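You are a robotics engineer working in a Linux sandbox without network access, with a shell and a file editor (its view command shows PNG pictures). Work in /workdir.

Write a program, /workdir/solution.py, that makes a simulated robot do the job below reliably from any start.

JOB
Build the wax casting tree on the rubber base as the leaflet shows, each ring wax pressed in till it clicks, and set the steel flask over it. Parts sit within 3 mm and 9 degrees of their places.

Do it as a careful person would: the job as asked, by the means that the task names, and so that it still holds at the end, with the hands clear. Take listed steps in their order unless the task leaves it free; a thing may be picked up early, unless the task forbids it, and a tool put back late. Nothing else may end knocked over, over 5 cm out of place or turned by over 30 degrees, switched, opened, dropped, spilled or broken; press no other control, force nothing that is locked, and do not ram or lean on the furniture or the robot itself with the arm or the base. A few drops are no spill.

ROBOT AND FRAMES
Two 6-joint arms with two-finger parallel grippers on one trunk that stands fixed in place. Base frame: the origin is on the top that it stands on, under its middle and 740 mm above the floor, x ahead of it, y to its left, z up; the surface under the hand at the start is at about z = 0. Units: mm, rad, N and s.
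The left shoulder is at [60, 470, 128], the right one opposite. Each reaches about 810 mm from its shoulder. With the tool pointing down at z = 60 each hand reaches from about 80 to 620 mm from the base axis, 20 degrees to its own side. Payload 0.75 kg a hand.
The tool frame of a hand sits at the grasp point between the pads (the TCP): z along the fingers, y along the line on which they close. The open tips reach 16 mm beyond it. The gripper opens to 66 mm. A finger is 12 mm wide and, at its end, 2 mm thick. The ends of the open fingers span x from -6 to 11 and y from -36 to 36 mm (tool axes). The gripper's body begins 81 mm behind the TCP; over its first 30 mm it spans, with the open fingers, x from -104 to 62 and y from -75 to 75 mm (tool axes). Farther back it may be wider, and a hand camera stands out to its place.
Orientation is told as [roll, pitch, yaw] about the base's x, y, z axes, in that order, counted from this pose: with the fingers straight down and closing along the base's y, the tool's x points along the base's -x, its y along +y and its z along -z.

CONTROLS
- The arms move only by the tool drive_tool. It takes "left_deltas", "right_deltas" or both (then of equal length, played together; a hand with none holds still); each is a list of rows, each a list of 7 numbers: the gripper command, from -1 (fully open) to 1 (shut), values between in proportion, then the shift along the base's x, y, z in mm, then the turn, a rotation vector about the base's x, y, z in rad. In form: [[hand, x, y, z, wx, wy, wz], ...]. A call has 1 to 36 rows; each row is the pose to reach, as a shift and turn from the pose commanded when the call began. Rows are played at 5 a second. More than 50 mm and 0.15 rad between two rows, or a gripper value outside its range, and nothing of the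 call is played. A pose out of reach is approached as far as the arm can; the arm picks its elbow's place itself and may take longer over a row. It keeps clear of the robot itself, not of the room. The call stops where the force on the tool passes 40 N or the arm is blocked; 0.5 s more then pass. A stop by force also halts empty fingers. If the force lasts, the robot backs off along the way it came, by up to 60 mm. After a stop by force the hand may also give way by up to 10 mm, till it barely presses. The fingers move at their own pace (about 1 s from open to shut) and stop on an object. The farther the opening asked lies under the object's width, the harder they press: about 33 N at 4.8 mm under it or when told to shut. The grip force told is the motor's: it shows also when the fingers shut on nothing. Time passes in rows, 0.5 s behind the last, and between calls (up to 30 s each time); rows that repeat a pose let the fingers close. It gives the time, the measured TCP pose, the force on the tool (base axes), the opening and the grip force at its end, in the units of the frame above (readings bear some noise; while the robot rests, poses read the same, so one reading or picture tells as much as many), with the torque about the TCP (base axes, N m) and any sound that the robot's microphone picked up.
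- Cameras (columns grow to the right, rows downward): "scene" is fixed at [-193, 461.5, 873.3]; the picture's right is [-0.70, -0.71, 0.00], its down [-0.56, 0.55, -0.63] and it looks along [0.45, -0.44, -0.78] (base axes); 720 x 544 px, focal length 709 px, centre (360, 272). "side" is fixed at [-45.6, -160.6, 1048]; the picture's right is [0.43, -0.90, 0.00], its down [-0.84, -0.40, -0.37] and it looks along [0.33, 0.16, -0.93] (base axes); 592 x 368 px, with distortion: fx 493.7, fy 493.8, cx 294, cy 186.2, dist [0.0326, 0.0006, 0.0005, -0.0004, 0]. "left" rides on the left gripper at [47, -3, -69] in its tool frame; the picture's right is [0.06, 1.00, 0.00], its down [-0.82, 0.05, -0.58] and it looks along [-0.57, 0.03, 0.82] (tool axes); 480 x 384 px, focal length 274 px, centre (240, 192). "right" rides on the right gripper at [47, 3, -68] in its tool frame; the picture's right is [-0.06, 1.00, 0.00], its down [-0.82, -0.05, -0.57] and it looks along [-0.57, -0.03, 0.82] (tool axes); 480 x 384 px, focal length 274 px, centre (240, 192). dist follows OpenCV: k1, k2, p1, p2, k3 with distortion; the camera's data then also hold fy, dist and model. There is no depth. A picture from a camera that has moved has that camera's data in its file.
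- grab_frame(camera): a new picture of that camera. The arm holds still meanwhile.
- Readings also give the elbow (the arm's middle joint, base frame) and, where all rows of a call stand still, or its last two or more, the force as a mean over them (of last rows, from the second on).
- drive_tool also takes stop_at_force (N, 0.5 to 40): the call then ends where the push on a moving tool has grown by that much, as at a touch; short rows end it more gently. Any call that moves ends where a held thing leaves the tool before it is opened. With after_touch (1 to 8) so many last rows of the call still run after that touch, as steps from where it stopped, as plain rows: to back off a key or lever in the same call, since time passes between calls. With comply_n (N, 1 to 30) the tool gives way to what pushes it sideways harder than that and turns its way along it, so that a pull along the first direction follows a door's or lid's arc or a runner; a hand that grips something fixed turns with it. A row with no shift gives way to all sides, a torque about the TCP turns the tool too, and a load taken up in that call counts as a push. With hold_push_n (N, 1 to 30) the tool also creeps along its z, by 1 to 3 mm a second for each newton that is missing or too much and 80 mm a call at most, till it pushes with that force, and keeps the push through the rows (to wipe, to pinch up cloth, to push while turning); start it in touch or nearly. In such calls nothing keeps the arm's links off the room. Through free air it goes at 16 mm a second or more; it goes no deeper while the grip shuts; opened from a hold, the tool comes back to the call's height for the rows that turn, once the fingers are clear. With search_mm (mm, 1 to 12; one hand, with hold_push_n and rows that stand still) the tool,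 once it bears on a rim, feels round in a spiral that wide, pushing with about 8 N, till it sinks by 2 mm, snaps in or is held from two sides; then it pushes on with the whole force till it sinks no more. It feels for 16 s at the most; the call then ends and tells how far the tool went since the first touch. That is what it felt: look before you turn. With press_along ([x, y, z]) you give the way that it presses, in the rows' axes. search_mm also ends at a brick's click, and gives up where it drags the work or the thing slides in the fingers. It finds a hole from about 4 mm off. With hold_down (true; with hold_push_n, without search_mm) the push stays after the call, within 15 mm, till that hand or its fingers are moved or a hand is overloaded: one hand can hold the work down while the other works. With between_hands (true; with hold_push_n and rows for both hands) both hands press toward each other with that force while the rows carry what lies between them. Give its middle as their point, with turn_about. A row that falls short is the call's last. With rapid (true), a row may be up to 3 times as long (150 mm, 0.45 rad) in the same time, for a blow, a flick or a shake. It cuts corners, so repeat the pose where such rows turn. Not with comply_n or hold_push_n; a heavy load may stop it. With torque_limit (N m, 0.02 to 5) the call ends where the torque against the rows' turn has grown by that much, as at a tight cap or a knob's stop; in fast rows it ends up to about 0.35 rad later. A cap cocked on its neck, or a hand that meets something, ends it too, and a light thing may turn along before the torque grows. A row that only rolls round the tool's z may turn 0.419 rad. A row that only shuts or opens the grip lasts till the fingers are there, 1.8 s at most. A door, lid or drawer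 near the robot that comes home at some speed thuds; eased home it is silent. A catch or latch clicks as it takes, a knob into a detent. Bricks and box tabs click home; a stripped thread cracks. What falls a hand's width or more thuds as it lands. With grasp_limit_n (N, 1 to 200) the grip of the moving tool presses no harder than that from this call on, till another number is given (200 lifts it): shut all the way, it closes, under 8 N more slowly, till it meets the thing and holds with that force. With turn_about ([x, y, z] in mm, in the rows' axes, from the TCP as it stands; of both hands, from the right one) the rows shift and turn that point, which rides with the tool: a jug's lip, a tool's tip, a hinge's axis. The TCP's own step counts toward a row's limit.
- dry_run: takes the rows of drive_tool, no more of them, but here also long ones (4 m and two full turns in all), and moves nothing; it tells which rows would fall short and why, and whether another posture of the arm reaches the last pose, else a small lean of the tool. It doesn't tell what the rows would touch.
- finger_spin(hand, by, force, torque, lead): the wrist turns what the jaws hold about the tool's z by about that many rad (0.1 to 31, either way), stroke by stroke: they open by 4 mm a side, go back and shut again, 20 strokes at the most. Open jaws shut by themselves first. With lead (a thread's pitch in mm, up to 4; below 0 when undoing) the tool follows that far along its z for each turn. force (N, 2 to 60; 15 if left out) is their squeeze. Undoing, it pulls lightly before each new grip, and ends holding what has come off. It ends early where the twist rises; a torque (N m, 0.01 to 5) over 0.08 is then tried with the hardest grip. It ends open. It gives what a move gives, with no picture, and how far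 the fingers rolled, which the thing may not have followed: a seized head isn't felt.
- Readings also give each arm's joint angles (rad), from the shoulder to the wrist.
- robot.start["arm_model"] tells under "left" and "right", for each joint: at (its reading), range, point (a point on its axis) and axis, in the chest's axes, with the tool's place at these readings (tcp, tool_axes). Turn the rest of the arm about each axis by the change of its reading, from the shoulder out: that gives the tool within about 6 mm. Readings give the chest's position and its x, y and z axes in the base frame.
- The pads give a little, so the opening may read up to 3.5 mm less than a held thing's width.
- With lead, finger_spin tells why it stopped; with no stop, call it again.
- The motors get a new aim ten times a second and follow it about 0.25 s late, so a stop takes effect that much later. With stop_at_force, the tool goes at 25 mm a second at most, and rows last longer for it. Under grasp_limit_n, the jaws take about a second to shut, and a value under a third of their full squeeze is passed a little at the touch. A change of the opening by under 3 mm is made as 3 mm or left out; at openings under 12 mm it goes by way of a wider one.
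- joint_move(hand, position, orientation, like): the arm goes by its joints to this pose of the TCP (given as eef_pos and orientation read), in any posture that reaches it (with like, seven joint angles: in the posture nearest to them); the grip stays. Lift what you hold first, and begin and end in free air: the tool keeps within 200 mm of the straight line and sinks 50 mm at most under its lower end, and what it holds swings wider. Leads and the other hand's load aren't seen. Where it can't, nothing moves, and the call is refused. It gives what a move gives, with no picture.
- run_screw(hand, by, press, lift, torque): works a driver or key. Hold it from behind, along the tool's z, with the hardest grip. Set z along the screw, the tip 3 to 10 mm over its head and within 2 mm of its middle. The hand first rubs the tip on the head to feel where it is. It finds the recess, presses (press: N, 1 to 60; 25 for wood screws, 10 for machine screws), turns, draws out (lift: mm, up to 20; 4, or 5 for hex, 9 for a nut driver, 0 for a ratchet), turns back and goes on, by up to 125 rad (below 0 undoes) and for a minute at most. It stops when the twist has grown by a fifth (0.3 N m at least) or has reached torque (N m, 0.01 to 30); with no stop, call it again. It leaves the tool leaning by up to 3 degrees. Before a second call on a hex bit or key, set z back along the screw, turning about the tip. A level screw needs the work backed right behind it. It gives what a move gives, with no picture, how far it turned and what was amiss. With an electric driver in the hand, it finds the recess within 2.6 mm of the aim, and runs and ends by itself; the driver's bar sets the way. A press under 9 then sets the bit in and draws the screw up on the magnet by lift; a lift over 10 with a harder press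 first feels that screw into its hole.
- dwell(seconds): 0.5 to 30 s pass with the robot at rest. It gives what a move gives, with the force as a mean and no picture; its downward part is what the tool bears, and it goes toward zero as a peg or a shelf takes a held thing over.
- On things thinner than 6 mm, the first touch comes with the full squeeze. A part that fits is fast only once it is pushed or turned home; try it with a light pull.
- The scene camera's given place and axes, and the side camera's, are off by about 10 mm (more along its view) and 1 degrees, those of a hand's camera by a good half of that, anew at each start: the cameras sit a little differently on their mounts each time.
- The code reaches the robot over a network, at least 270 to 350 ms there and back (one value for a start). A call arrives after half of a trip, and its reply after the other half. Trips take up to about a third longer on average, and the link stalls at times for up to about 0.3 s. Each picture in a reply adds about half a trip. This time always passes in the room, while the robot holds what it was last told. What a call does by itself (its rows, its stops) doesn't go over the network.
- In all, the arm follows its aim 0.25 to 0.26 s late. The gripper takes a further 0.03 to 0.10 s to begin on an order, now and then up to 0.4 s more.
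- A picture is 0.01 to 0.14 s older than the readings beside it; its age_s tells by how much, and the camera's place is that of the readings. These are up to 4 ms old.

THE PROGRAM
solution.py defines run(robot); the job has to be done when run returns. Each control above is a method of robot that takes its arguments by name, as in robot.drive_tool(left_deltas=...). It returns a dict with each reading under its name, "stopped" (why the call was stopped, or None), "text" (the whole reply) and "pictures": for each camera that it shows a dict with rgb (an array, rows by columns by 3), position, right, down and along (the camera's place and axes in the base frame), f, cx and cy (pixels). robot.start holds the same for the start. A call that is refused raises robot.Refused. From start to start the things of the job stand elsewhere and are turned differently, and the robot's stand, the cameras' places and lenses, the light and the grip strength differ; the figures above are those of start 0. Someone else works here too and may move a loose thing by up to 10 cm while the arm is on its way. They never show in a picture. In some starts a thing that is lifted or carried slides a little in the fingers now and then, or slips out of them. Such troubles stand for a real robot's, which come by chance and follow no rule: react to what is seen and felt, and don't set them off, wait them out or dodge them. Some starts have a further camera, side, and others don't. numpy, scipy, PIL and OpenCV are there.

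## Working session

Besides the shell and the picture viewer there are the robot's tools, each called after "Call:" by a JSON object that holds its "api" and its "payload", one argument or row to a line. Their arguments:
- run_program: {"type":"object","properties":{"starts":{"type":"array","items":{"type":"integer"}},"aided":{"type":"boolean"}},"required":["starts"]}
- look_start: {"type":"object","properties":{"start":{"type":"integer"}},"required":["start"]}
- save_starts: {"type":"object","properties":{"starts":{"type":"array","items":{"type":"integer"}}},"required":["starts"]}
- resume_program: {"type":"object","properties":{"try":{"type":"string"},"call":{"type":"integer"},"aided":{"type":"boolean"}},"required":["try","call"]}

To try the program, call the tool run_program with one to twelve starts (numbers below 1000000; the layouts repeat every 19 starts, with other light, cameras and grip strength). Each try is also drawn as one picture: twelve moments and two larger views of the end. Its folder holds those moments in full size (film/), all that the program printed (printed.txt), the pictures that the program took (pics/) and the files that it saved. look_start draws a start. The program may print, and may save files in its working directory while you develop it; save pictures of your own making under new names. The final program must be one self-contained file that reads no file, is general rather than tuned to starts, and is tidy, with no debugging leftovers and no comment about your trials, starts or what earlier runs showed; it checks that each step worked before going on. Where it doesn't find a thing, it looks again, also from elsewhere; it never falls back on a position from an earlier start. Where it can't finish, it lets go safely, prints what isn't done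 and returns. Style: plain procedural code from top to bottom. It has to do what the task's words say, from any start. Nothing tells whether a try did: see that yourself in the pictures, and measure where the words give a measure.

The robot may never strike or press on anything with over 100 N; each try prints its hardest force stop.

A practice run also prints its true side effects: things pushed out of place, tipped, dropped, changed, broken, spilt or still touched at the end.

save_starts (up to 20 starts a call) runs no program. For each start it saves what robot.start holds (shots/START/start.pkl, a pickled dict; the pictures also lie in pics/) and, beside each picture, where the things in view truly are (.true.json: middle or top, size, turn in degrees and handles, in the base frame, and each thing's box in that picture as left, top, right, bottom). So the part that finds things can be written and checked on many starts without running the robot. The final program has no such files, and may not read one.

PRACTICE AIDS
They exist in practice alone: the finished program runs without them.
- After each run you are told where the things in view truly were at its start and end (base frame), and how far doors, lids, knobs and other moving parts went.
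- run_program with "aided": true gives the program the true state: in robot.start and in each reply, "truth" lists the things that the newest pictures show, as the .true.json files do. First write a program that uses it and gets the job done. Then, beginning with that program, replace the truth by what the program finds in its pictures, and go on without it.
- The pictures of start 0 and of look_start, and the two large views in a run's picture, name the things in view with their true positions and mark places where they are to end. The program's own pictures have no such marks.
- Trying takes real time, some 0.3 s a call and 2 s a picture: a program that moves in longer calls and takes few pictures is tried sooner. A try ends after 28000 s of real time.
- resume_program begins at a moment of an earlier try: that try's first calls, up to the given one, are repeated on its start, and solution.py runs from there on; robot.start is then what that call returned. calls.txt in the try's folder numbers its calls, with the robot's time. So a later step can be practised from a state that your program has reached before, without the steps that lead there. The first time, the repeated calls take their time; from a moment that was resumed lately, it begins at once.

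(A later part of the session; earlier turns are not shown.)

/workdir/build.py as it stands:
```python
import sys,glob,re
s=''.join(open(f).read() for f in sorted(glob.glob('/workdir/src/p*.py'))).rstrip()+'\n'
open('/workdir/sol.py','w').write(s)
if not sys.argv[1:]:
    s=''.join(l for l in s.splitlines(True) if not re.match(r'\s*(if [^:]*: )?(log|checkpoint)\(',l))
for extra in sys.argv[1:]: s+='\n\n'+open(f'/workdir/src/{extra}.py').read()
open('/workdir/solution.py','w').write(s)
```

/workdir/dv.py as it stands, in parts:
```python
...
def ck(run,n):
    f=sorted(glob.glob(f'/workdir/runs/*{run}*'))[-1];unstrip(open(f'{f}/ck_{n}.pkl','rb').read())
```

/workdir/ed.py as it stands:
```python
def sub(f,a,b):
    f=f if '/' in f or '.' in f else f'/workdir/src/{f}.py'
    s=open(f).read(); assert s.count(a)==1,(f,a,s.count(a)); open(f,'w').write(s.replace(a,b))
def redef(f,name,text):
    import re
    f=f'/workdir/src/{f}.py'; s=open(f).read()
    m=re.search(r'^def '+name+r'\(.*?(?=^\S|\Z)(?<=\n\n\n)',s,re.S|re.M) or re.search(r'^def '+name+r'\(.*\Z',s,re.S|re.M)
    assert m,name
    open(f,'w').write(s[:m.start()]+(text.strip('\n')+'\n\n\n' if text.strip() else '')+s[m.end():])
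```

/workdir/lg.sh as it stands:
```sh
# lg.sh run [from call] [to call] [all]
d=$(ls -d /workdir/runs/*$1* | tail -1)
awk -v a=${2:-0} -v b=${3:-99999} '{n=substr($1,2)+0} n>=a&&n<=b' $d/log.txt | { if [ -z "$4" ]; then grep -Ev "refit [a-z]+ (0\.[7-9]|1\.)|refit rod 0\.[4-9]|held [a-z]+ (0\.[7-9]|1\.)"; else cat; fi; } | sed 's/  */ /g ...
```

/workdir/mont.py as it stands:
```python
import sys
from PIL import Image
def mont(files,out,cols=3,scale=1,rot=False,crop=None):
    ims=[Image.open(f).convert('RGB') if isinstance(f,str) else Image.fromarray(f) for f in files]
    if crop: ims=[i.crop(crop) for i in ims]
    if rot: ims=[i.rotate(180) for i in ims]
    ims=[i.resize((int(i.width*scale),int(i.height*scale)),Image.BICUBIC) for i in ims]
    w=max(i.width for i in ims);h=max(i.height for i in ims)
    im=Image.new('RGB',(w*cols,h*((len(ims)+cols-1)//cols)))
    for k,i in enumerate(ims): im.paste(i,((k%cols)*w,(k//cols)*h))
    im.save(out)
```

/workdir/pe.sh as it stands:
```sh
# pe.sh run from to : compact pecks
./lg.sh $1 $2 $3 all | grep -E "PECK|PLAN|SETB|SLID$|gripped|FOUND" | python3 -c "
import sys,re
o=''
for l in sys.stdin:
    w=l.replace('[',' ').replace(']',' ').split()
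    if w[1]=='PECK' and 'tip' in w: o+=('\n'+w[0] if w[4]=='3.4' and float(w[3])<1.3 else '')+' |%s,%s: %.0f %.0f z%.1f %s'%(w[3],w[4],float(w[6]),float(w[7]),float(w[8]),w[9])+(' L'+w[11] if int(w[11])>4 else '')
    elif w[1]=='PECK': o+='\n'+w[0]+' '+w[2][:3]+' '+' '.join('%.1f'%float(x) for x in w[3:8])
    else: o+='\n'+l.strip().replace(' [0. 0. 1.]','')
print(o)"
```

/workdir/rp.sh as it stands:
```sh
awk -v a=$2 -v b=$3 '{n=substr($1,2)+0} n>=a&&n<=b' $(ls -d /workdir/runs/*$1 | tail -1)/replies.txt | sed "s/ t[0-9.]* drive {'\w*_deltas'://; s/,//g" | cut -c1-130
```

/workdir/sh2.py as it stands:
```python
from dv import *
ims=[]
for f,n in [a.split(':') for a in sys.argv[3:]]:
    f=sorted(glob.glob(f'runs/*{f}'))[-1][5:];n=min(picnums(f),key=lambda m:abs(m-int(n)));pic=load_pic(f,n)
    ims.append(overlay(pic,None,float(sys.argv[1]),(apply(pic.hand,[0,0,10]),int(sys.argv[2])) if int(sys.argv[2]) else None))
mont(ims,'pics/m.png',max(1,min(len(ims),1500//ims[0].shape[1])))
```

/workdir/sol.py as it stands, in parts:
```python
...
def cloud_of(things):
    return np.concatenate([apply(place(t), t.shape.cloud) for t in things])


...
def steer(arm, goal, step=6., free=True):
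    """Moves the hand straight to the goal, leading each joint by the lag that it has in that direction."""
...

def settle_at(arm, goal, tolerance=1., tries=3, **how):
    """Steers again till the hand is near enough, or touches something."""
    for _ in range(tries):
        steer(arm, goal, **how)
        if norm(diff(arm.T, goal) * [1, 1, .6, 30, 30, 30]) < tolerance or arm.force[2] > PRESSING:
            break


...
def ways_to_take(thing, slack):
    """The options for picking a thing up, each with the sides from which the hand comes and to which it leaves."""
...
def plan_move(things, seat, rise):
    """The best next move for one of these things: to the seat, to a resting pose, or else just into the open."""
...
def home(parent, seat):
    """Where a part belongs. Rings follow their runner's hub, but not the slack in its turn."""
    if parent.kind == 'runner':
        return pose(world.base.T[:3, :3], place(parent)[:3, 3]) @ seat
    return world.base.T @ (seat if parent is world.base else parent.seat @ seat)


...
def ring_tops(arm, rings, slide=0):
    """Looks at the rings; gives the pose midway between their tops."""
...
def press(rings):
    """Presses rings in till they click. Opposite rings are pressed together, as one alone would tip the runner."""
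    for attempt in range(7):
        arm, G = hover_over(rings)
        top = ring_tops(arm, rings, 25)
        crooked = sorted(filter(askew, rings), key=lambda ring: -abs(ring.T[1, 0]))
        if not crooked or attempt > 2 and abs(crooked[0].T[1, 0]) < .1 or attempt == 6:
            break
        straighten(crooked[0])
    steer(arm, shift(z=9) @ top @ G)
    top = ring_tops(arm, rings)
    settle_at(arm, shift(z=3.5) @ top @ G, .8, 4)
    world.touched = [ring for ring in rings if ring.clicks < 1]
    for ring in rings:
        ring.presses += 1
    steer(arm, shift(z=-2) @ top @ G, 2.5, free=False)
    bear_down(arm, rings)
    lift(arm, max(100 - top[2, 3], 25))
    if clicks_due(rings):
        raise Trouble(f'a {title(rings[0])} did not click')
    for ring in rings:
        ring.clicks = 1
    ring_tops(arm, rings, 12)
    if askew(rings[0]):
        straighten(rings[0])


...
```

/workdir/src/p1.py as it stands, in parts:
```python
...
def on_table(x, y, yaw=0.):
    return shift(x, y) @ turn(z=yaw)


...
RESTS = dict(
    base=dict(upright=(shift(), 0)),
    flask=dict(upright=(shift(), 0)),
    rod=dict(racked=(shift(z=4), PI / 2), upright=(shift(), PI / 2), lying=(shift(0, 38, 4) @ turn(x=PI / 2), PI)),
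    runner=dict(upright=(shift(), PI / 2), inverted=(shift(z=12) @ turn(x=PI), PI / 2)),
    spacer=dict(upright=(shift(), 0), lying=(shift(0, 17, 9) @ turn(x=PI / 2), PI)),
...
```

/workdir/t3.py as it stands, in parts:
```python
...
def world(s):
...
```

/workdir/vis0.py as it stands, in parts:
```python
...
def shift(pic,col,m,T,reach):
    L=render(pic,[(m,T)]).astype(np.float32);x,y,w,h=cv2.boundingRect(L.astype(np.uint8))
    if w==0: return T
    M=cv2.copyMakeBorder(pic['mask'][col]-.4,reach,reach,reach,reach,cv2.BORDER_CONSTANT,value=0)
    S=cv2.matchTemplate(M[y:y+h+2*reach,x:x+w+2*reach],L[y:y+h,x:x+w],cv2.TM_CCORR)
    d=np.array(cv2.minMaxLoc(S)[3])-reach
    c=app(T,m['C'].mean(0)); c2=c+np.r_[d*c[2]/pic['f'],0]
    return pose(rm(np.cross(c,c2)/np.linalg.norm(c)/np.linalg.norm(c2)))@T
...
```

Call:
{"api": "run_program", "payload": {
  "starts": [195,205,206,207,208,209,210,211,212,214]
}}

```text
start 195: the program ran to its end; ended at 1414 s after 703 calls; force stops 0; side effects: none; picture: runs/058_start195/film.png
truly, at the start (base frame, mm): rubber sprue base middle [332.0, 8.0, 11.0], turned -40.0 degrees; red sprue rod middle [360.0, 120.0, 42.0], turned -90.0 degrees; orange wax runner middle [386.0, 211.0, 6.0], turned -75.0 degrees; red wax spacer middle [148.0, 9.0, 17.0], turned 3.0 degrees; yellow wax runner middle [430.0, 431.0, 6.0], turned -60.0 degrees; steel casting flask middle [341.0, -218.0, 60.0], turned 92.0 degrees; blue ring wax middle [270.0, 310.0, 25.0], turned 0.0 degrees; blue ring wax middle [270.0, 270.0, 25.0], turned 0.0 degrees; blue ring wax middle [270.0, 230.0, 25.0], turned 0.0 degrees; blue ring wax middle [270.0, 190.0, 25.0], turned 0.0 degrees; green ring wax middle [350.0, -387.0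, 4.0], turned 22.0 degrees; green ring wax middle [458.0, -106.0, 4.0], turned 68.0 degrees; green ring wax middle [467.0, -221.0, 4.0], turned 59.0 degrees; green ring wax middle [527.0, -267.0, 4.0], turned 118.0 degrees; purple ring wax middle [301.0, -428.0, 5.0], turned 177.0 degrees; casting leaflet middle [604.0, 32.0, 133.0], turned -92.0 degrees
truly, at the end (base frame, mm): rubber sprue base middle [332.0, 7.0, 11.0], turned -40.0 degrees; red sprue rod middle [332.0, 7.0, 44.0], turned -37.0 degrees; orange wax runner middle [332.0, 7.0, 28.0], turned 51.0 degrees; red wax spacer middle [332.0, 7.0, 51.0], turned 19.0 degrees; yellow wax runner middle [332.0, 7.0, 74.0], turned -127.0 degrees; steel casting flask middle [332.0, 7.0, 66.0], turned 81.0 degrees; blue ring wax middle [311.0, 24.0, 43.0], turned 51.0 degrees; blue ring wax middle [353.0, -10.0, 43.0], turned -128.0 degrees; blue ring wax middle [315.0, -14.0, 43.0], turned -129.0 degrees; blue ring wax middle [349.0, 29.0, 43.0], turned -129.0 degrees; green ring wax middle [310.0, 23.0, 89.0], turned -126.0 degrees; green ring wax middle [354.0, -10.0, 89.0], turned -130.0 degrees; green ring wax middle [348.0, 29.0, 89.0], turned -128.0 degrees; green ring wax middle [315.0, -15.0, 89.0], turned -127.0 degrees; purple ring wax middle [332.0, 7.0, 93.0], turned 53.0 degrees
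Setback: the red spacer does not show where it was.
The tree stands in its flask.

start 205: the program ran to its end; ended at 1436 s after 708 calls; force stops 0; side effects: none; picture: runs/058_start205/film.png
truly, at the start (base frame, mm): rubber sprue base middle [322.0, -74.0, 11.0], turned 94.0 degrees; red sprue rod middle [360.0, 120.0, 42.0], turned -90.0 degrees; orange wax runner middle [113.0, 195.0, 6.0], turned 62.0 degrees; red wax spacer middle [221.0, -425.0, 17.0], turned -93.0 degrees; yellow wax runner middle [177.0, -13.0, 6.0], turned 32.0 degrees; steel casting flask middle [184.0, -309.0, 60.0], turned 106.0 degrees; blue ring wax middle [270.0, 310.0, 25.0], turned 0.0 degrees; blue ring wax middle [270.0, 270.0, 25.0], turned 0.0 degrees; blue ring wax middle [270.0, 230.0, 25.0], turned 0.0 degrees; blue ring wax middle [270.0, 190.0, 25.0], turned 0.0 degrees; green ring wax middle [327.0, -293.0, 4.0], turned 28.0 degrees; green ring wax middle [330.0, -191.0, 4.0], turned 120.0 degrees; green ring wax middle [135.0, -127.0, 4.0], turned -63.0 degrees; green ring wax middle [454.0, -274.0, 4.0], turned 129.0 degrees; purple ring wax middle [449.0, -21.0, 5.0], turned 123.0 degrees; casting leaflet middle [612.0, -2.0, 133.0], turned -94.0 degrees
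truly, at the end (base frame, mm): rubber sprue base middle [323.0, -75.0, 11.0], turned 94.0 degrees; red sprue rod middle [324.0, -75.0, 44.0], turned -176.0 degrees; orange wax runner middle [323.0, -75.0, 28.0], turned -85.0 degrees; red wax spacer middle [323.0, -75.0, 51.0], turned -154.0 degrees; yellow wax runner middle [324.0, -75.0, 74.0], turned 94.0 degrees; steel casting flask middle [323.0, -75.0, 66.0], turned -71.0 degrees; blue ring wax middle [296.0, -77.0, 43.0], turned 93.0 degrees; blue ring wax middle [326.0, -103.0, 43.0], turned 92.0 degrees; blue ring wax middle [321.0, -48.0, 43.0], turned -86.0 degrees; blue ring wax middle [351.0, -73.0, 43.0], turned -85.0 degrees; green ring wax middle [325.0, -102.0, 89.0], turned 93.0 degrees; green ring wax middle [296.0, -77.0, 89.0], turned 92.0 degrees; green ring wax middle [351.0, -73.0, 89.0], turned 96.0 degrees; green ring wax middle [322.0, -47.0, 89.0], turned 93.0 degrees; purple ring wax middle [324.0, -75.0, 93.0], turned -86.0 degrees
The tree stands in its flask.

start 206: the program ran to its end; ended at 1739 s after 862 calls; force stops 0; side effects: none; picture: runs/058_start206/film.png
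truly, at the start (base frame, mm): rubber sprue base middle [385.0, -159.0, 11.0], turned -10.0 degrees; red sprue rod middle [360.0, 120.0, 42.0], turned -90.0 degrees; orange wax runner middle [104.0, 284.0, 6.0], turned 112.0 degrees; red wax spacer middle [152.0, 0.0, 17.0], turned -1.0 degrees; yellow wax runner middle [420.0, 301.0, 6.0], turned -158.0 degrees; steel casting flask middle [387.0, -401.0, 60.0], turned -75.0 degrees; blue ring wax middle [270.0, 310.0, 25.0], turned 0.0 degrees; blue ring wax middle [270.0, 270.0, 25.0], turned 0.0 degrees; blue ring wax middle [270.0, 230.0, 25.0], turned 0.0 degrees; blue ring wax middle [270.0, 190.0, 25.0], turned 0.0 degrees; green ring wax middle [416.0, 50.0, 4.0], turned -59.0 degrees; green ring wax middle [295.0, -59.0, 4.0], turned 45.0 degrees; green ring wax middle [182.0, -359.0, 4.0], turned -126.0 degrees; green ring wax middle [363.0, -301.0, 4.0], turned 111.0 degrees; purple ring wax middle [236.0, 107.0, 5.0], turned 130.0 degrees; casting leaflet middle [590.0, -50.0, 133.0], turned -89.0 degrees
truly, at the end (base frame, mm): rubber sprue base middle [386.0, -159.0, 11.0], turned -10.0 degrees; red sprue rod middle [386.0, -158.0, 44.0], turned 170.0 degrees; orange wax runner middle [386.0, -158.0, 28.0], turned -11.0 degrees; red wax spacer middle [386.0, -158.0, 51.0], turned 74.0 degrees; yellow wax runner middle [386.0, -158.0, 74.0], turned -100.0 degrees; steel casting flask middle [385.0, -158.0, 66.0], turned -57.0 degrees; blue ring wax middle [359.0, -153.0, 43.0], turned 80.0 degrees; blue ring wax middle [381.0, -185.0, 43.0], turned 78.0 degrees; blue ring wax middle [391.0, -131.0, 43.0], turned 83.0 degrees; blue ring wax middle [413.0, -163.0, 43.0], turned -102.0 degrees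; green ring wax middle [414.0, -163.0, 89.0], turned 79.0 degrees; green ring wax middle [382.0, -185.0, 89.0], turned 78.0 degrees; green ring wax middle [359.0, -153.0, 89.0], turned 80.0 degrees; green ring wax middle [391.0, -131.0, 89.0], turned 80.0 degrees; purple ring wax middle [386.0, -158.0, 93.0], turned 77.0 degrees
Setback: the blue ring does not show where it was.
The tree stands in its flask.

start 207: the program ran to its end; ended at 1554 s after 771 calls; force stops 0; side effects: none; picture: runs/058_start207/film.png
truly, at the start (base frame, mm): rubber sprue base middle [66.0, -144.0, 11.0], turned -153.0 degrees; red sprue rod middle [360.0, 120.0, 42.0], turned -90.0 degrees; orange wax runner middle [157.0, 329.0, 6.0], turned -10.0 degrees; red wax spacer middle [363.0, 19.0, 17.0], turned 176.0 degrees; yellow wax runner middle [301.0, 426.0, 6.0], turned 112.0 degrees; steel casting flask middle [388.0, -256.0, 60.0], turned 39.0 degrees; blue ring wax middle [270.0, 310.0, 25.0], turned 0.0 degrees; blue ring wax middle [270.0, 270.0, 25.0], turned 0.0 degrees; blue ring wax middle [270.0, 230.0, 25.0], turned 0.0 degrees; blue ring wax middle [270.0, 190.0, 25.0], turned 0.0 degrees; green ring wax middle [300.0, 7.0, 4.0], turned 155.0 degrees; green ring wax middle [300.0, 91.0, 4.0], turned 134.0 degrees; green ring wax middle [208.0, -242.0, 4.0], turned -90.0 degrees; green ring wax middle [431.0, -105.0, 4.0], turned 148.0 degrees; purple ring wax middle [341.0, -358.0, 5.0], turned -89.0 degrees; casting leaflet middle [614.0, -46.0, 133.0], turned -90.0 degrees
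truly, at the end (base frame, mm): rubber sprue base middle [66.0, -142.0, 11.0], turned -153.0 degrees; red sprue rod middle [66.0, -142.0, 44.0], turned 27.0 degrees; orange wax runner middle [66.0, -142.0, 28.0], turned 117.0 degrees; red wax spacer middle [65.0, -142.0, 51.0], turned -84.0 degrees; yellow wax runner middle [65.0, -142.0, 74.0], turned -153.0 degrees; steel casting flask middle [66.0, -142.0, 66.0], turned 156.0 degrees; blue ring wax middle [90.0, -130.0, 43.0], turned -65.0 degrees; blue ring wax middle [41.0, -155.0, 43.0], turned 117.0 degrees; blue ring wax middle [78.0, -167.0, 43.0], turned -65.0 degrees; blue ring wax middle [53.0, -118.0, 43.0], turned -66.0 degrees; green ring wax middle [53.0, -117.0, 89.0], turned 117.0 degrees; green ring wax middle [78.0, -166.0, 89.0], turned 119.0 degrees; green ring wax middle [90.0, -129.0, 89.0], turned 119.0 degrees; green ring wax middle [41.0, -154.0, 89.0], turned 117.0 degrees; purple ring wax middle [65.0, -142.0, 93.0], turned -63.0 degrees
The tree stands in its flask.

start 208: the program ran to its end; ended at 1478 s after 720 calls; force stops 0; side effects: none; picture: runs/058_start208/film.png
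truly, at the start (base frame, mm): rubber sprue base middle [21.0, -134.0, 11.0], turned -29.0 degrees; red sprue rod middle [310.0, 120.0, 42.0], turned -90.0 degrees; orange wax runner middle [160.0, -54.0, 6.0], turned 166.0 degrees; red wax spacer middle [382.0, 15.0, 17.0], turned -76.0 degrees; yellow wax runner middle [136.0, 149.0, 6.0], turned -147.0 degrees; steel casting flask middle [349.0, -103.0, 60.0], turned -60.0 degrees; blue ring wax middle [220.0, 310.0, 25.0], turned 0.0 degrees; blue ring wax middle [220.0, 270.0, 25.0], turned 0.0 degrees; blue ring wax middle [220.0, 230.0, 25.0], turned 0.0 degrees; blue ring wax middle [220.0, 190.0, 25.0], turned 0.0 degrees; green ring wax middle [313.0, 28.0, 4.0], turned 56.0 degrees; green ring wax middle [129.0, -201.0, 4.0], turned -21.0 degrees; green ring wax middle [339.0, -280.0, 4.0], turned 157.0 degrees; green ring wax middle [301.0, -378.0, 4.0], turned -123.0 degrees; purple ring wax middle [187.0, -369.0, 5.0], turned -53.0 degrees; casting leaflet middle [536.0, 1.0, 133.0], turned -89.0 degrees
truly, at the end (base frame, mm): rubber sprue base middle [21.0, -133.0, 11.0], turned -29.0 degrees; red sprue rod middle [21.0, -133.0, 44.0], turned 151.0 degrees; orange wax runner middle [21.0, -133.0, 28.0], turned -118.0 degrees; red wax spacer middle [21.0, -133.0, 51.0], turned -94.0 degrees; yellow wax runner middle [22.0, -133.0, 74.0], turned -29.0 degrees; steel casting flask middle [21.0, -134.0, 66.0], turned 8.0 degrees; blue ring wax middle [8.0, -157.0, 43.0], turned 62.0 degrees; blue ring wax middle [46.0, -146.0, 43.0], turned 62.0 degrees; blue ring wax middle [34.0, -109.0, 43.0], turned -123.0 degrees; blue ring wax middle [-3.0, -120.0, 43.0], turned 62.0 degrees; green ring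 wax middle [35.0, -109.0, 89.0], turned -114.0 degrees; green ring wax middle [8.0, -157.0, 89.0], turned -119.0 degrees; green ring wax middle [46.0, -146.0, 89.0], turned -116.0 degrees; green ring wax middle [-3.0, -120.0, 89.0], turned -119.0 degrees; purple ring wax middle [21.0, -133.0, 93.0], turned -119.0 degrees
The tree stands in its flask.

start 209: the program ran to its end; ended at 1268 s after 647 calls; force stops 0; side effects: none; picture: runs/058_start209/film.png
truly, at the start (base frame, mm): rubber sprue base middle [222.0, 23.0, 11.0], turned -16.0 degrees; red sprue rod middle [360.0, 120.0, 42.0], turned -90.0 degrees; orange wax runner middle [100.0, 189.0, 6.0], turned 65.0 degrees; red wax spacer middle [405.0, -145.0, 17.0], turned 177.0 degrees; yellow wax runner middle [442.0, 409.0, 6.0], turned -158.0 degrees; steel casting flask middle [372.0, -364.0, 60.0], turned -162.0 degrees; blue ring wax middle [270.0, 310.0, 25.0], turned 0.0 degrees; blue ring wax middle [270.0, 270.0, 25.0], turned 0.0 degrees; blue ring wax middle [270.0, 230.0, 25.0], turned 0.0 degrees; blue ring wax middle [270.0, 190.0, 25.0], turned 0.0 degrees; green ring wax middle [247.0, -87.0, 4.0], turned 140.0 degrees; green ring wax middle [416.0, -50.0, 4.0], turned -109.0 degrees; green ring wax middle [116.0, -90.0, 4.0], turned 36.0 degrees; green ring wax middle [407.0, 3.0, 4.0], turned -64.0 degrees; purple ring wax middle [311.0, -221.0, 5.0], turned -68.0 degrees; casting leaflet middle [586.0, 73.0, 133.0], turned -84.0 degrees
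truly, at the end (base frame, mm): rubber sprue base middle [223.0, 22.0, 11.0], turned -16.0 degrees; red sprue rod middle [223.0, 22.0, 44.0], turned -105.0 degrees; orange wax runner middle [223.0, 21.0, 28.0], turned -15.0 degrees; red wax spacer middle [223.0, 21.0, 51.0], turned -34.0 degrees; yellow wax runner middle [223.0, 21.0, 74.0], turned 166.0 degrees; steel casting flask middle [222.0, 21.0, 66.0], turned -120.0 degrees; blue ring wax middle [230.0, 48.0, 43.0], turned -15.0 degrees; blue ring wax middle [249.0, 14.0, 43.0], turned 166.0 degrees; blue ring wax middle [196.0, 28.0, 43.0], turned -15.0 degrees; blue ring wax middle [216.0, -5.0, 43.0], turned -14.0 degrees; green ring wax middle [249.0, 15.0, 89.0], turned -14.0 degrees; green ring wax middle [216.0, -5.0, 89.0], turned -12.0 degrees; green ring wax middle [196.0, 28.0, 89.0], turned -14.0 degrees; green ring wax middle [230.0, 48.0, 89.0], turned -17.0 degrees; purple ring wax middle [223.0, 22.0, 93.0], turned 163.0 degrees
The tree stands in its flask.

start 210: the program ran to its end; ended at 1533 s after 756 calls; force stops 1, the hardest at 40 N; side effects: none; picture: runs/058_start210/film.png
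truly, at the start (base frame, mm): rubber sprue base middle [285.0, 15.0, 11.0], turned -95.0 degrees; red sprue rod middle [360.0, 120.0, 42.0], turned -90.0 degrees; orange wax runner middle [260.0, 408.0, 6.0], turned 14.0 degrees; red wax spacer middle [183.0, 42.0, 17.0], turned -92.0 degrees; yellow wax runner middle [598.0, 228.0, 6.0], turned 128.0 degrees; steel casting flask middle [117.0, -216.0, 60.0], turned 131.0 degrees; blue ring wax middle [270.0, 310.0, 25.0], turned 0.0 degrees; blue ring wax middle [270.0, 270.0, 25.0], turned 0.0 degrees; blue ring wax middle [270.0, 230.0, 25.0], turned 0.0 degrees; blue ring wax middle [270.0, 190.0, 25.0], turned 0.0 degrees; green ring wax middle [406.0, 12.0, 4.0], turned 106.0 degrees; green ring wax middle [230.0, -401.0, 4.0], turned -96.0 degrees; green ring wax middle [408.0, -117.0, 4.0], turned 166.0 degrees; green ring wax middle [366.0, -229.0, 4.0], turned 179.0 degrees; purple ring wax middle [255.0, 106.0, 5.0], turned 88.0 degrees; casting leaflet middle [564.0, -54.0, 133.0], turned -86.0 degrees
truly, at the end (base frame, mm): rubber sprue base middle [285.0, 14.0, 11.0], turned -95.0 degrees; red sprue rod middle [286.0, 14.0, 44.0], turned -96.0 degrees; orange wax runner middle [285.0, 14.0, 28.0], turned -6.0 degrees; red wax spacer middle [285.0, 14.0, 51.0], turned -166.0 degrees; yellow wax runner middle [286.0, 14.0, 74.0], turned 84.0 degrees; steel casting flask middle [286.0, 14.0, 66.0], turned 6.0 degrees; blue ring wax middle [313.0, 11.0, 43.0], turned -97.0 degrees; blue ring wax middle [258.0, 17.0, 43.0], turned 81.0 degrees; blue ring wax middle [283.0, -13.0, 43.0], turned 83.0 degrees; blue ring wax middle [288.0, 41.0, 43.0], turned -97.0 degrees; green ring wax middle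 [288.0, 41.0, 89.0], turned 84.0 degrees; green ring wax middle [258.0, 17.0, 89.0], turned 85.0 degrees; green ring wax middle [283.0, -13.0, 89.0], turned 82.0 degrees; green ring wax middle [313.0, 11.0, 89.0], turned 84.0 degrees; purple ring wax middle [286.0, 14.0, 93.0], turned 85.0 degrees
Setback: the orange runner does not show where it was.
Setback: the purple ring does not show where it was.
Setback: the left arm was stopped: stopped in row 2 (left hand): the force on the tool passed its limit at 40 N (the readings are from after the stop); the commanded pose is now the measured one.
The tree stands in its flask.

start 211: the program ran to its end; ended at 1435 s after 726 calls; force stops 0; side effects: none; picture: runs/058_start211/film.png
truly, at the start (base frame, mm): rubber sprue base middle [139.0, 230.0, 11.0], turned -101.0 degrees; red sprue rod middle [360.0, 120.0, 42.0], turned -90.0 degrees; orange wax runner middle [340.0, 267.0, 6.0], turned 170.0 degrees; red wax spacer middle [250.0, -32.0, 17.0], turned 50.0 degrees; yellow wax runner middle [206.0, 422.0, 6.0], turned -91.0 degrees; steel casting flask middle [336.0, -221.0, 60.0], turned 132.0 degrees; blue ring wax middle [270.0, 310.0, 25.0], turned 0.0 degrees; blue ring wax middle [270.0, 270.0, 25.0], turned 0.0 degrees; blue ring wax middle [270.0, 230.0, 25.0], turned 0.0 degrees; blue ring wax middle [270.0, 190.0, 25.0], turned 0.0 degrees; green ring wax middle [387.0, -6.0, 4.0], turned 82.0 degrees; green ring wax middle [97.0, -303.0, 4.0], turned -49.0 degrees; green ring wax middle [471.0, -28.0, 4.0], turned -91.0 degrees; green ring wax middle [310.0, -57.0, 4.0], turned 121.0 degrees; purple ring wax middle [426.0, -95.0, 5.0], turned 55.0 degrees
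truly, at the end (base frame, mm): rubber sprue base middle [140.0, 228.0, 11.0], turned -101.0 degrees; red sprue rod middle [139.0, 228.0, 44.0], turned -102.0 degrees; orange wax runner middle [140.0, 228.0, 28.0], turned 168.0 degrees; red wax spacer middle [140.0, 228.0, 51.0], turned -149.0 degrees; yellow wax runner middle [139.0, 228.0, 74.0], turned 168.0 degrees; steel casting flask middle [140.0, 229.0, 66.0], turned -1.0 degrees; blue ring wax middle [167.0, 222.0, 43.0], turned -102.0 degrees; blue ring wax middle [145.0, 255.0, 43.0], turned -100.0 degrees; blue ring wax middle [134.0, 201.0, 43.0], turned -100.0 degrees; blue ring wax middle [113.0, 233.0, 43.0], turned -100.0 degrees; green ring wax middle [145.0, 254.0, 89.0], turned -100.0 degrees; green ring wax middle [166.0, 222.0, 89.0], turned -103.0 degrees; green ring wax middle [112.0, 233.0, 89.0], turned 87.0 degrees; green ring wax middle [134.0, 201.0, 89.0], turned -102.0 degrees; purple ring wax middle [139.0, 228.0, 93.0], turned 77.0 degrees
The tree stands in its flask.

start 212: the program ran to its end; ended at 1660 s after 847 calls; force stops 0; side effects: none; picture: runs/058_start212/film.png
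truly, at the start (base frame, mm): rubber sprue base middle [146.0, -80.0, 11.0], turned -63.0 degrees; red sprue rod middle [260.0, 120.0, 42.0], turned -90.0 degrees; orange wax runner middle [342.0, 50.0, 6.0], turned -161.0 degrees; red wax spacer middle [323.0, -212.0, 17.0], turned -67.0 degrees; yellow wax runner middle [422.0, 361.0, 6.0], turned -139.0 degrees; steel casting flask middle [300.0, -59.0, 60.0], turned -95.0 degrees; blue ring wax middle [170.0, 310.0, 25.0], turned 0.0 degrees; blue ring wax middle [170.0, 270.0, 25.0], turned 0.0 degrees; blue ring wax middle [170.0, 230.0, 25.0], turned 0.0 degrees; blue ring wax middle [170.0, 190.0, 25.0], turned 0.0 degrees; green ring wax middle [241.0, -253.0, 4.0], turned -43.0 degrees; green ring wax middle [-16.0, -95.0, 4.0], turned -108.0 degrees; green ring wax middle [279.0, -200.0, 4.0], turned -153.0 degrees; green ring wax middle [-38.0, -303.0, 4.0], turned 38.0 degrees; purple ring wax middle [141.0, 62.0, 5.0], turned 35.0 degrees; casting leaflet middle [507.0, -49.0, 133.0], turned -93.0 degrees
truly, at the end (base frame, mm): rubber sprue base middle [149.0, -72.0, 11.0], turned -64.0 degrees; red sprue rod middle [150.0, -72.0, 44.0], turned -65.0 degrees; orange wax runner middle [149.0, -72.0, 28.0], turned -155.0 degrees; red wax spacer middle [149.0, -72.0, 51.0], turned 45.0 degrees; yellow wax runner middle [149.0, -72.0, 74.0], turned 25.0 degrees; steel casting flask middle [149.0, -72.0, 66.0], turned -99.0 degrees; blue ring wax middle [124.0, -84.0, 43.0], turned 114.0 degrees; blue ring wax middle [161.0, -97.0, 43.0], turned 115.0 degrees; blue ring wax middle [137.0, -47.0, 43.0], turned -64.0 degrees; blue ring wax middle [174.0, -60.0, 43.0], turned -63.0 degrees; green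 ring wax middle [174.0, -60.0, 89.0], turned 114.0 degrees; green ring wax middle [124.0, -84.0, 89.0], turned 117.0 degrees; green ring wax middle [161.0, -97.0, 89.0], turned 115.0 degrees; green ring wax middle [138.0, -47.0, 89.0], turned 116.0 degrees; purple ring wax middle [150.0, -72.0, 93.0], turned 120.0 degrees
Setback: the fingers did not close on the red rod.
Setback: the fingers did not close on the red rod.
Setback: the red rod does not show where it was.
The tree stands in its flask.

start 214: the program ran to its end; ended at 1623 s after 835 calls; force stops 0; side effects: none; picture: runs/058_start214/film.png
truly, at the start (base frame, mm): rubber sprue base middle [332.0, 8.0, 11.0], turned -40.0 degrees; red sprue rod middle [360.0, 120.0, 42.0], turned -90.0 degrees; orange wax runner middle [386.0, 211.0, 6.0], turned -75.0 degrees; red wax spacer middle [148.0, 9.0, 17.0], turned 3.0 degrees; yellow wax runner middle [430.0, 431.0, 6.0], turned -60.0 degrees; steel casting flask middle [341.0, -218.0, 60.0], turned 92.0 degrees; blue ring wax middle [270.0, 310.0, 25.0], turned 0.0 degrees; blue ring wax middle [270.0, 270.0, 25.0], turned 0.0 degrees; blue ring wax middle [270.0, 230.0, 25.0], turned 0.0 degrees; blue ring wax middle [270.0, 190.0, 25.0], turned 0.0 degrees; green ring wax middle [350.0, -387.0, 4.0], turned 22.0 degrees; green ring wax middle [458.0, -106.0, 4.0], turned 68.0 degrees; green ring wax middle [467.0, -221.0, 4.0], turned 59.0 degrees; green ring wax middle [527.0, -267.0, 4.0], turned 118.0 degrees; purple ring wax middle [301.0, -428.0, 5.0], turned 177.0 degrees; casting leaflet middle [604.0, 32.0, 133.0], turned -92.0 degrees
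truly, at the end (base frame, mm): rubber sprue base middle [331.0, 10.0, 11.0], turned -40.0 degrees; red sprue rod middle [331.0, 10.0, 44.0], turned 140.0 degrees; orange wax runner middle [331.0, 10.0, 28.0], turned 50.0 degrees; red wax spacer middle [331.0, 10.0, 51.0], turned -49.0 degrees; yellow wax runner middle [331.0, 10.0, 74.0], turned -130.0 degrees; steel casting flask middle [331.0, 11.0, 66.0], turned 143.0 degrees; blue ring wax middle [310.0, 27.0, 43.0], turned 50.0 degrees; blue ring wax middle [352.0, -8.0, 43.0], turned -130.0 degrees; blue ring wax middle [313.0, -11.0, 43.0], turned -129.0 degrees; blue ring wax middle [349.0, 31.0, 43.0], turned -132.0 degrees; green ring wax middle [310.0, 28.0, 89.0], turned -130.0 degrees; green ring wax middle [352.0, -8.0, 89.0], turned -132.0 degrees; green ring wax middle [349.0, 31.0, 89.0], turned -126.0 degrees; green ring wax middle [313.0, -11.0, 89.0], turned -127.0 degrees; purple ring wax middle [331.0, 10.0, 93.0], turned -127.0 degrees
Setback: a green ring did not click.
Setback: the fingers did not close on the green ring.
Setback: a green ring did not click.
The tree stands in its flask.
```

```bash
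cd /workdir
echo == 211; ./lg.sh 058_start211 0 9999 all | grep "ASKEW. green\|STRAIGHTEN\|PLAN purple\|PLAN flask" | tail -22 | cut -c1-110; echo == 210; ./pe.sh 058_start210 560 700 | grep -v "^#[0-9]* |" | tail -14 | cut -c1-150; grep -n "passed its limit" runs/058_start210/replies.txt | cut -c1-140
```

```text
== 211
#281 STRAIGHTEN [0.02 -0. -0. -0. -0. 0.31]
#531 ASKEW? green [-1.07 0.34 0.23 -0.29 -0.29 5.18] 2.774158909926696
#531 ASKEW? green [1.36 -0.4 -0.28 1.05 0.92 1.97] -0.42516998079213003
#542 ASKEW? green [-1.02 0.02 0.01 -0.9 -0.36 5.02] 2.3750782049026165
#545 ASKEW? green [-1.5 -0.73 0. 1.12 0.64 3.43] 0.710019355570608
#545 ASKEW? green [0.26 1.2 0.02 0.66 -1.28 -7.11] -9.811765746052036
#556 STRAIGHTEN [-0.01 -1.07 0. 0. -0. 9.78]
#558 STRAIGHTEN [-0.24 -0.43 0. 0. 0. 0.96]
#563 ASKEW? green [-0.96 0.23 0.22 1.28 1.19 3.16] 2.792773750857133
#563 ASKEW? green [0.27 0.04 -0.2 0.57 -1.33 -1.59] -1.93310183197293
#574 ASKEW? green [0.03 0.17 0.18 -0.32 1.37 10.33] 10.00870518531887
#574 PLAN purple right 24 lying [200. -20. 5.4] 21.3 [-0. -1. -0.] [0. 0. 1.]
#595 PLAN purple left 19 None [139.67 227.89 95.72] 21.3 [-0. -0.81 -0.58] [0. 0. 1.]
#642 STRAIGHTEN [-0.12 -0.19 0. 0. -0. -87.64]
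#644 STRAIGHTEN [-0.33 3.14 -0. 0. -0. -0.25]
#646 STRAIGHTEN [-0.54 1.37 -0. 0. 0. -3.51]
#669 ASKEW? green [0.65 -0.07 -0.61 -1.22 1.36 0.93] 2.450725364910858
#669 ASKEW? green [0.15 0.97 -0.04 -1.1 0.88 6.43] 7.942519382026963
#669 ASKEW? green [-0.22 1.17 0.36 -1.36 0.55 -2.61] -1.0925743457536554
#669 ASKEW? green [0.24 0.06 -0.24 -1.08 0.73 -2.5 ] -0.9812617458905758
#669 PLAN flask right 7 upright [140. 20. 0.] 2.7 [-0. 0. -1.] [0. 0. 1.]
#690 PLAN flask left 4 None [140.01 227.97 6.14] 2.7 [-0. 0. -1.] [0. 0. 1.]
== 210

#562 gripped purple 4.8 9.2 [-0.66 -0.26 -0.74 -0.12 0.07 -0.04]
#563 SETBACK the left arm was stopped: stopped in row 2 (left hand): the force on the tool passed its limit at 40 N (the readings are from a
#640 FOUND purple lying [489.35 431.75 5.4 ]
#640 PLAN purple left 18 None [293.06 13.81 95.62] 21.3 [-0. -0.81 -0.58]
#651 gripped purple 21.2 7.0 [-0.09 -0.33 -0.24 0.06 0.06 0.01]
#663 pur 0.5 0.1 -1.6 -0.1 0.3
#673 pur 0.3 -0.7 -7.2 0.2 -0.0
#691 gripped purple 13.3 7.4 [-0.37 0.13 0.77 -0.05 -0.06 0.03]
389:#563 t1151.6 drive {'left_deltas': 2, 'grasp_limit_n': 12} [264.9, 109.3, 18.7] F[-1.0, 2.7, 0.7] o4.4 g12.7 {'stopped': 'stopped in row
```

```bash
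cd /workdir && ./rp.sh 058_start211 563 574 | cut -c1-110; ./lg.sh 058_start211 563 574 all | grep "green\|PRESS" | cut -c1-120; echo == 210; ./lg.sh 058_start210 505 600 | grep -v "refit [^p]" | cut -c1-150 | head -24; ./rp.sh 058_start210 555 566 | cut -c1-110
```

```text
#564 6} [137.1 226.8 130.5] F[0.3 -0.2 3.4] o53.0 g0.0 
#566 3} [137.4 226.8 125.9] F[0.0 1.1 2.1] o53.0 g0.1 
#567 5} [137.2 226.2 123.2] F[-0.5 -1.7 11.1] o53.0 g0.1 
#568 3} [137.1 225.1 122.9] F[0.8 -4.0 15.4] o53.0 g0.0 
#569 3} [137.0 225.1 122.8] F[-0.3 0.8 17.2] o53.0 g0.3 
#570 3} [136.6 225.2 122.4] F[-0.3 2.8 21.1] o53.0 g0.3 
#571 3} [136.7 225.6 121.9] F[1.1 -2.4 21.2] o53.2 g0.9 {'heard': 'snap snap'}
#572 5} [137.2 225.7 122.4] F[1.4 -2.4 -0.5] o53.2 g0.5 
#573 7} [137.3 225.7 147.0] F[0.2 -0.6 -6.6] o53.0 g0.1 
#563 refit green 0.86 116 [0.17 -0.15 0.01 0.02 0.17 2.09] [0.04 0.45 0.95 2.1 ]
#563 refit green 0.94 136 [0.7 0.53 0.25 0.71 -0.04 1.23] [-0.01 -0.27 -1.59 1.21]
#563 ASKEW? green [-0.96 0.23 0.22 1.28 1.19 3.16] 2.792773750857133
#563 ASKEW? green [0.27 0.04 -0.2 0.57 -1.33 -1.59] -1.93310183197293
#565 refit green 0.79 122 [0.58 -0.1 -0.06 -0.18 0.37 9.41] [-0.04 0.16 1.38 9.42]
#565 refit green 0.98 116 [0.05 -0.07 0.04 0.19 0.86 0.82] [0.03 -0.06 -0.72 0.81]
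#567 PRESS [0. 0. 0. 0. 0. 0.] [-0.5 -1.7 11.1] None
#568 PRESS [-0.15 -1.2 -0.37 -0.45 0.08 0.17] [0.37 -3.52 15.29] None
#569 PRESS [-0.29 -1.23 -0.49 -0.62 0.11 0.39] [0.45 -0.66 17.42] None
#570 PRESS [-0.69 -1.12 -0.89 -0.57 0.1 0.39] [1.24 -1.47 21.73] None
#571 PRESS [-0.59 -0.68 -1.37 -0.42 0.25 0.15] [0.98 -2.06 23.75] snap, snap
#574 refit green 0.87 132 [0.38 -0.2 0.06 -0.91 -0.39 -2.19] [0.02 -0.79 1.06 -2.19]
#574 refit green 0.98 138 [-0.02 0.21 -0.09 -0.29 -0.6 -0.59] [-0.06 -0.34 -1.32 -0.59]
#574 ASKEW? green [0.03 0.17 0.18 -0.32 1.37 10.33] 10.00870518531887
== 210
#507 PRESS [0. 0. 0. 0. 0. 0.] [-0.5 -0.3 7.6] None
#508 PRESS [0.15 0.54 -0.08 0.25 -0.14 -0.24] [0.71 0.59 11.94] None
#509 PRESS [-0.1 -0.04 -0.07 0.22 -0.02 -0.13] [0.85 -0.1 14.32] None
#510 PRESS [0.11 -0.03 -0.11 0.16 0.39 -0.22] [-0.54 -4.04 15.76] None
#511 PRESS [0.24 0.53 -0.68 0.39 0.36 -0.23] [4.24 6.88 21.35] snap
#512 PRESS [-0.12 0.45 -0.64 0.41 0.59 -0.34] [0.12 -3.21 20.72] None
#513 PRESS [-0.35 0.13 -1.24 0.3 0.66 -0.35] [-1.35 -7.84 21.48] snap
#516 ASKEW? green [0.29 -0.09 -0.43 -0. 1.02 0.84] 1.5873177509440144
#519 ASKEW? green [-0.05 0.35 -0.33 1.38 -1.92 -1.07] -0.22664399791201237
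#519 ASKEW? green [-0.41 1.21 -0.67 1.24 0.96 -0.82] -0.01626174473613539
#523 PRESS [0. 0. 0. 0. 0. 0.] [-1.3 -2.1 6.9] None
#524 PRESS [0.01 0.56 -0.34 0.18 0.15 -0.15] [1.11 2.3 10.57] None
#525 PRESS [0.18 0.04 -0.45 0.08 0.16 -0.03] [1.62 1.61 13.57] None
#526 PRESS [-0.31 -0.29 -0.59 0. 0.06 -0.05] [4.52 7.05 18.48] None
#527 PRESS [-0.92 -1.21 -0.77 -0.2 0.3 -0.1 ] [-1.62 -3.97 17.26] None
#528 PRESS [-1.26 -1.48 -1.12 -0.22 0.46 0.23] [-1.09 -3.15 21.05] snap
#529 PRESS [0.04 -2.27 -1.7 -0.47 0.32 0.09] [-2.11 -6.52 22.78] snap
#532 ASKEW? green [-0.18 -0.08 -0.4 0.81 -1.99 -1.56] -0.9848707497569463
#532 PLAN purple left 42 lying [400. 260. 5.4] 4.8 [-0. -1. 0.] [0. 0. 1.]
#540 refit purple 0.54 310 [3.18 2.47 0.4 2.64 -0.13 -14.86] [0.4 2.96 -0.1 -14.86]
#540 SETBACK the purple ring does not show where it was 
#540 CHECKPOINT setback real 1362s sim 1087s
#553 make_out purple [268.41 108.27 6.07] 0.77 [0.77 0.77 0.77 0.76 0.76 0.76 0.6 0.59] [268.32 109.51 5.18] [-0.14 0.98 0.13]
#553 FOUND purple lying False [267.99 108.81 5.4 ] [0. 0.99 0.14]
#555 18} [263.3 106.7 69.1] F[-1.4 2.8 2.6] o18.0 g0.0 
#557 7} [264.7 109.1 42.3] F[5.5 -9.6 -1.4] o18.0 g0.1 
#559 6} [265.1 110.3 22.2] F[-0.7 -0.5 4.3] o18.0 g0.2 
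#561 3} [265.5 108.5 19.9] F[1.3 -3.6 5.6] o17.9 g0.0 
#562 2 'grasp_limit_n': 7} [264.9 109.5 18.5] F[-0.3 -1.4 4.2] o4.8 g9.2 
#563 2 'grasp_limit_n': 12} [264.9 109.3 18.7] F[-1.0 2.7 0.7] o4.4 g12.7 {'stopped': 'stopped in row 2 (left 
#564 2} [263.1 106.5 20.0] F[-1.0 -0.5 1.4] o16.3 g0.0 
#565 8} [264.8 103.3 56.6] F[0.7 -0.6 -7.5] o16.4 g0.1 
#566 t1156.5 joint {} [264.9 103.2 56.9] F[3.2 -6.0 0.2] o16.4 g0.0 
```

```bash
cd /workdir && grep -n "CHECKPOINT" runs/058_start195/log.txt | sed -n 8,16p | cut -c1-80; sed -n 213,227p src/p1.py; ./py sh2.py 3 70 058_start211:563 058_start211:565 058_start210:560 058_start210:568
```

```text
101:#147 CHECKPOINT picked real 369s sim 286s
130:#164 CHECKPOINT mounted real 409s sim 317s
143:#179 CHECKPOINT picked real 445s sim 349s
151:#199 CHECKPOINT picked real 493s sim 398s
177:#213 CHECKPOINT mounted real 532s sim 428s
187:#228 CHECKPOINT picked real 553s sim 455s
211:#240 CHECKPOINT mounted real 580s sim 478s
300:#300 CHECKPOINT setback real 725s sim 600s
316:#324 CHECKPOINT picked real 780s sim 658s
    finger=mesh(stack(FINGER)),
    thumb=mesh(stack([(a, b, -d, -c, z) for a, b, c, d, z in FINGER])))

# The ways that each kind of thing rests: its pose over a spot of the table,
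# and the turn about the vertical after which it looks the same (0: any turn).
RESTS = dict(
    base=dict(upright=(shift(), 0)),
    flask=dict(upright=(shift(), 0)),
    rod=dict(racked=(shift(z=4), PI / 2), upright=(shift(), PI / 2), lying=(shift(0, 38, 4) @ turn(x=PI / 2), PI)),
    runner=dict(upright=(shift(), PI / 2), inverted=(shift(z=12) @ turn(x=PI), PI / 2)),
    spacer=dict(upright=(shift(), 0), lying=(shift(0, 17, 9) @ turn(x=PI / 2), PI)),
    blue=dict(racked=(shift(z=16 + COLLAR), PI), lying=(shift(z=4) @ turn(x=PI / 2), 2 * PI)),
    green=dict(lying=(shift(z=4.5) @ turn(x=1.52), 2 * PI)),
    purple=dict(lying=(shift(z=5.4) @ turn(x=1.43), 2 * PI)))
KINDS = dict(black=['base'], red=['rod', 'spacer'], orange=['runner'], yellow=['runner'],
```

View /workdir/pics/m.png

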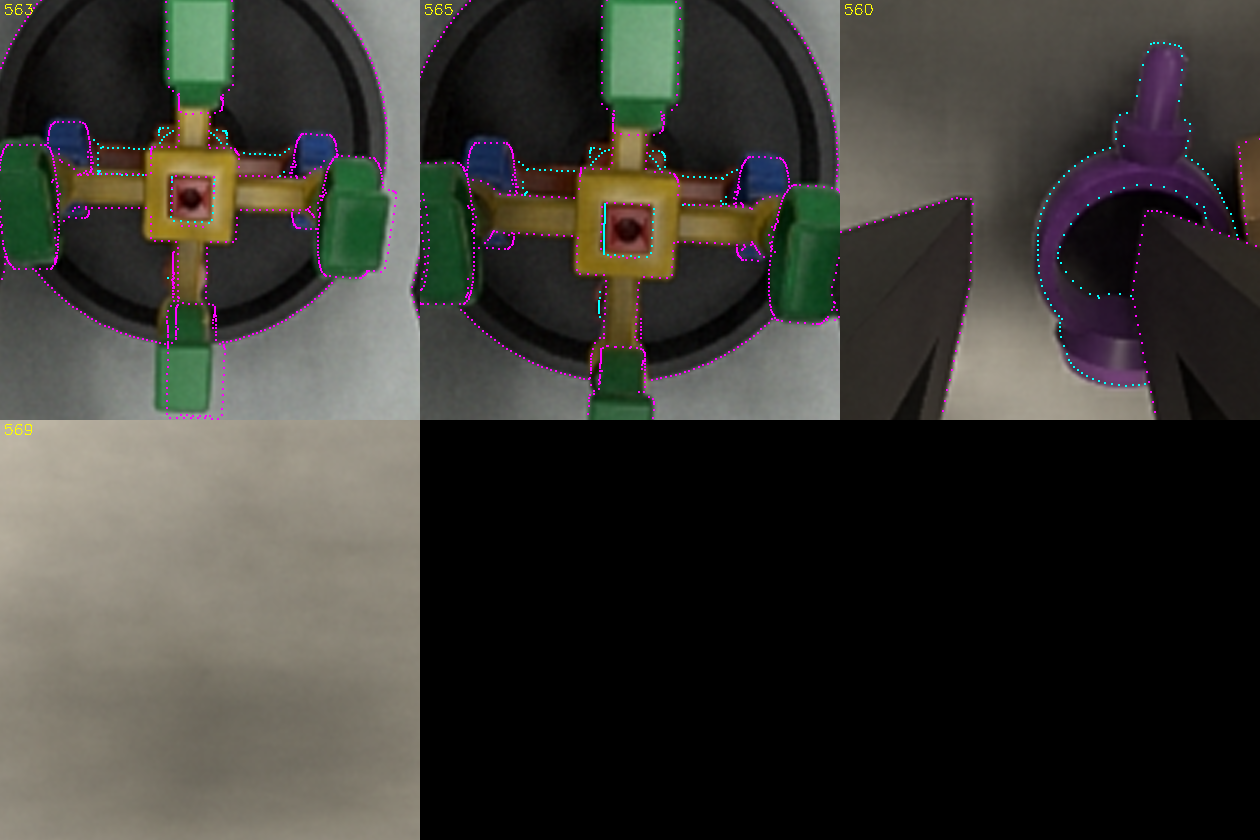

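```bash
cd /workdir && python3 - <<'EOF'
from ed import *
sub('p8','''        top = ring_tops(arm, rings, 25)
        crooked =''','''        steer(arm, shift(z=9) @ ring_tops(arm, rings, 25) @ G)
        top = ring_tops(arm, rings)
        crooked =''')
sub('p8','''    steer(arm, shift(z=9) @ top @ G)
    top = ring_tops(arm, rings)
    settle_at''','''    settle_at''')
EOF
python3 build.py dev full
cat > t67.py <<'EOF'
from dv import *
import dv
dv.log=lambda *a:0
ck('058_start195',240)
ring=[t for t in world.things if t.kind=='blue'][0]
seat=home(ring.owner,ring.seat)
for pos in eval(sys.argv[1]):
  o=[]
  for yaw in (0,45,90,135,180,225,270,315):
    ring.owner=None;ring.host=None;ring.rest='lying';ring.T=on_table(*pos,np.radians(yaw))@RESTS['blue']['lying'][0]
    pts=cloud_of([t for t in world.things if t.kind=='post'])
    t0=time.time();w=[ways_to_take(ring,s) for s in (0,.5,1)]
    o.append('%d/%d/%d'%tuple(map(len,w))+(':%.0f'%plan_move([ring],seat,35).cost if sys.argv[2:] else ''))
  print(pos,*o,flush=True)
EOF
time ./py t67.py "[(62,-4),(75,0),(42,47),(0,-68),(-35,-60)]" plan
```

```text
(62, -4) 0/175/254:90 0/229/312:81 0/247/350:83 0/212/296:86 0/158/236:90 2/168/231:74 8/199/263:71 2/161/229:75
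(75, 0) 3/283/384:76 8/315/404:63 8/367/480:68 6/306/395:62 3/269/365:78 13/273/360:71 14/281/370:68 11/285/379:71
(42, 47) 2/97/158:79 0/130/207:90 0/167/262:84 2/171/270:62 0/149/215:87 0/88/149:91 4/122/195:74 8/139/202:71
Still running in the background as job /tmp/bash_jobs.1000/b4f1d4f7bec1 (pid 5709).
```

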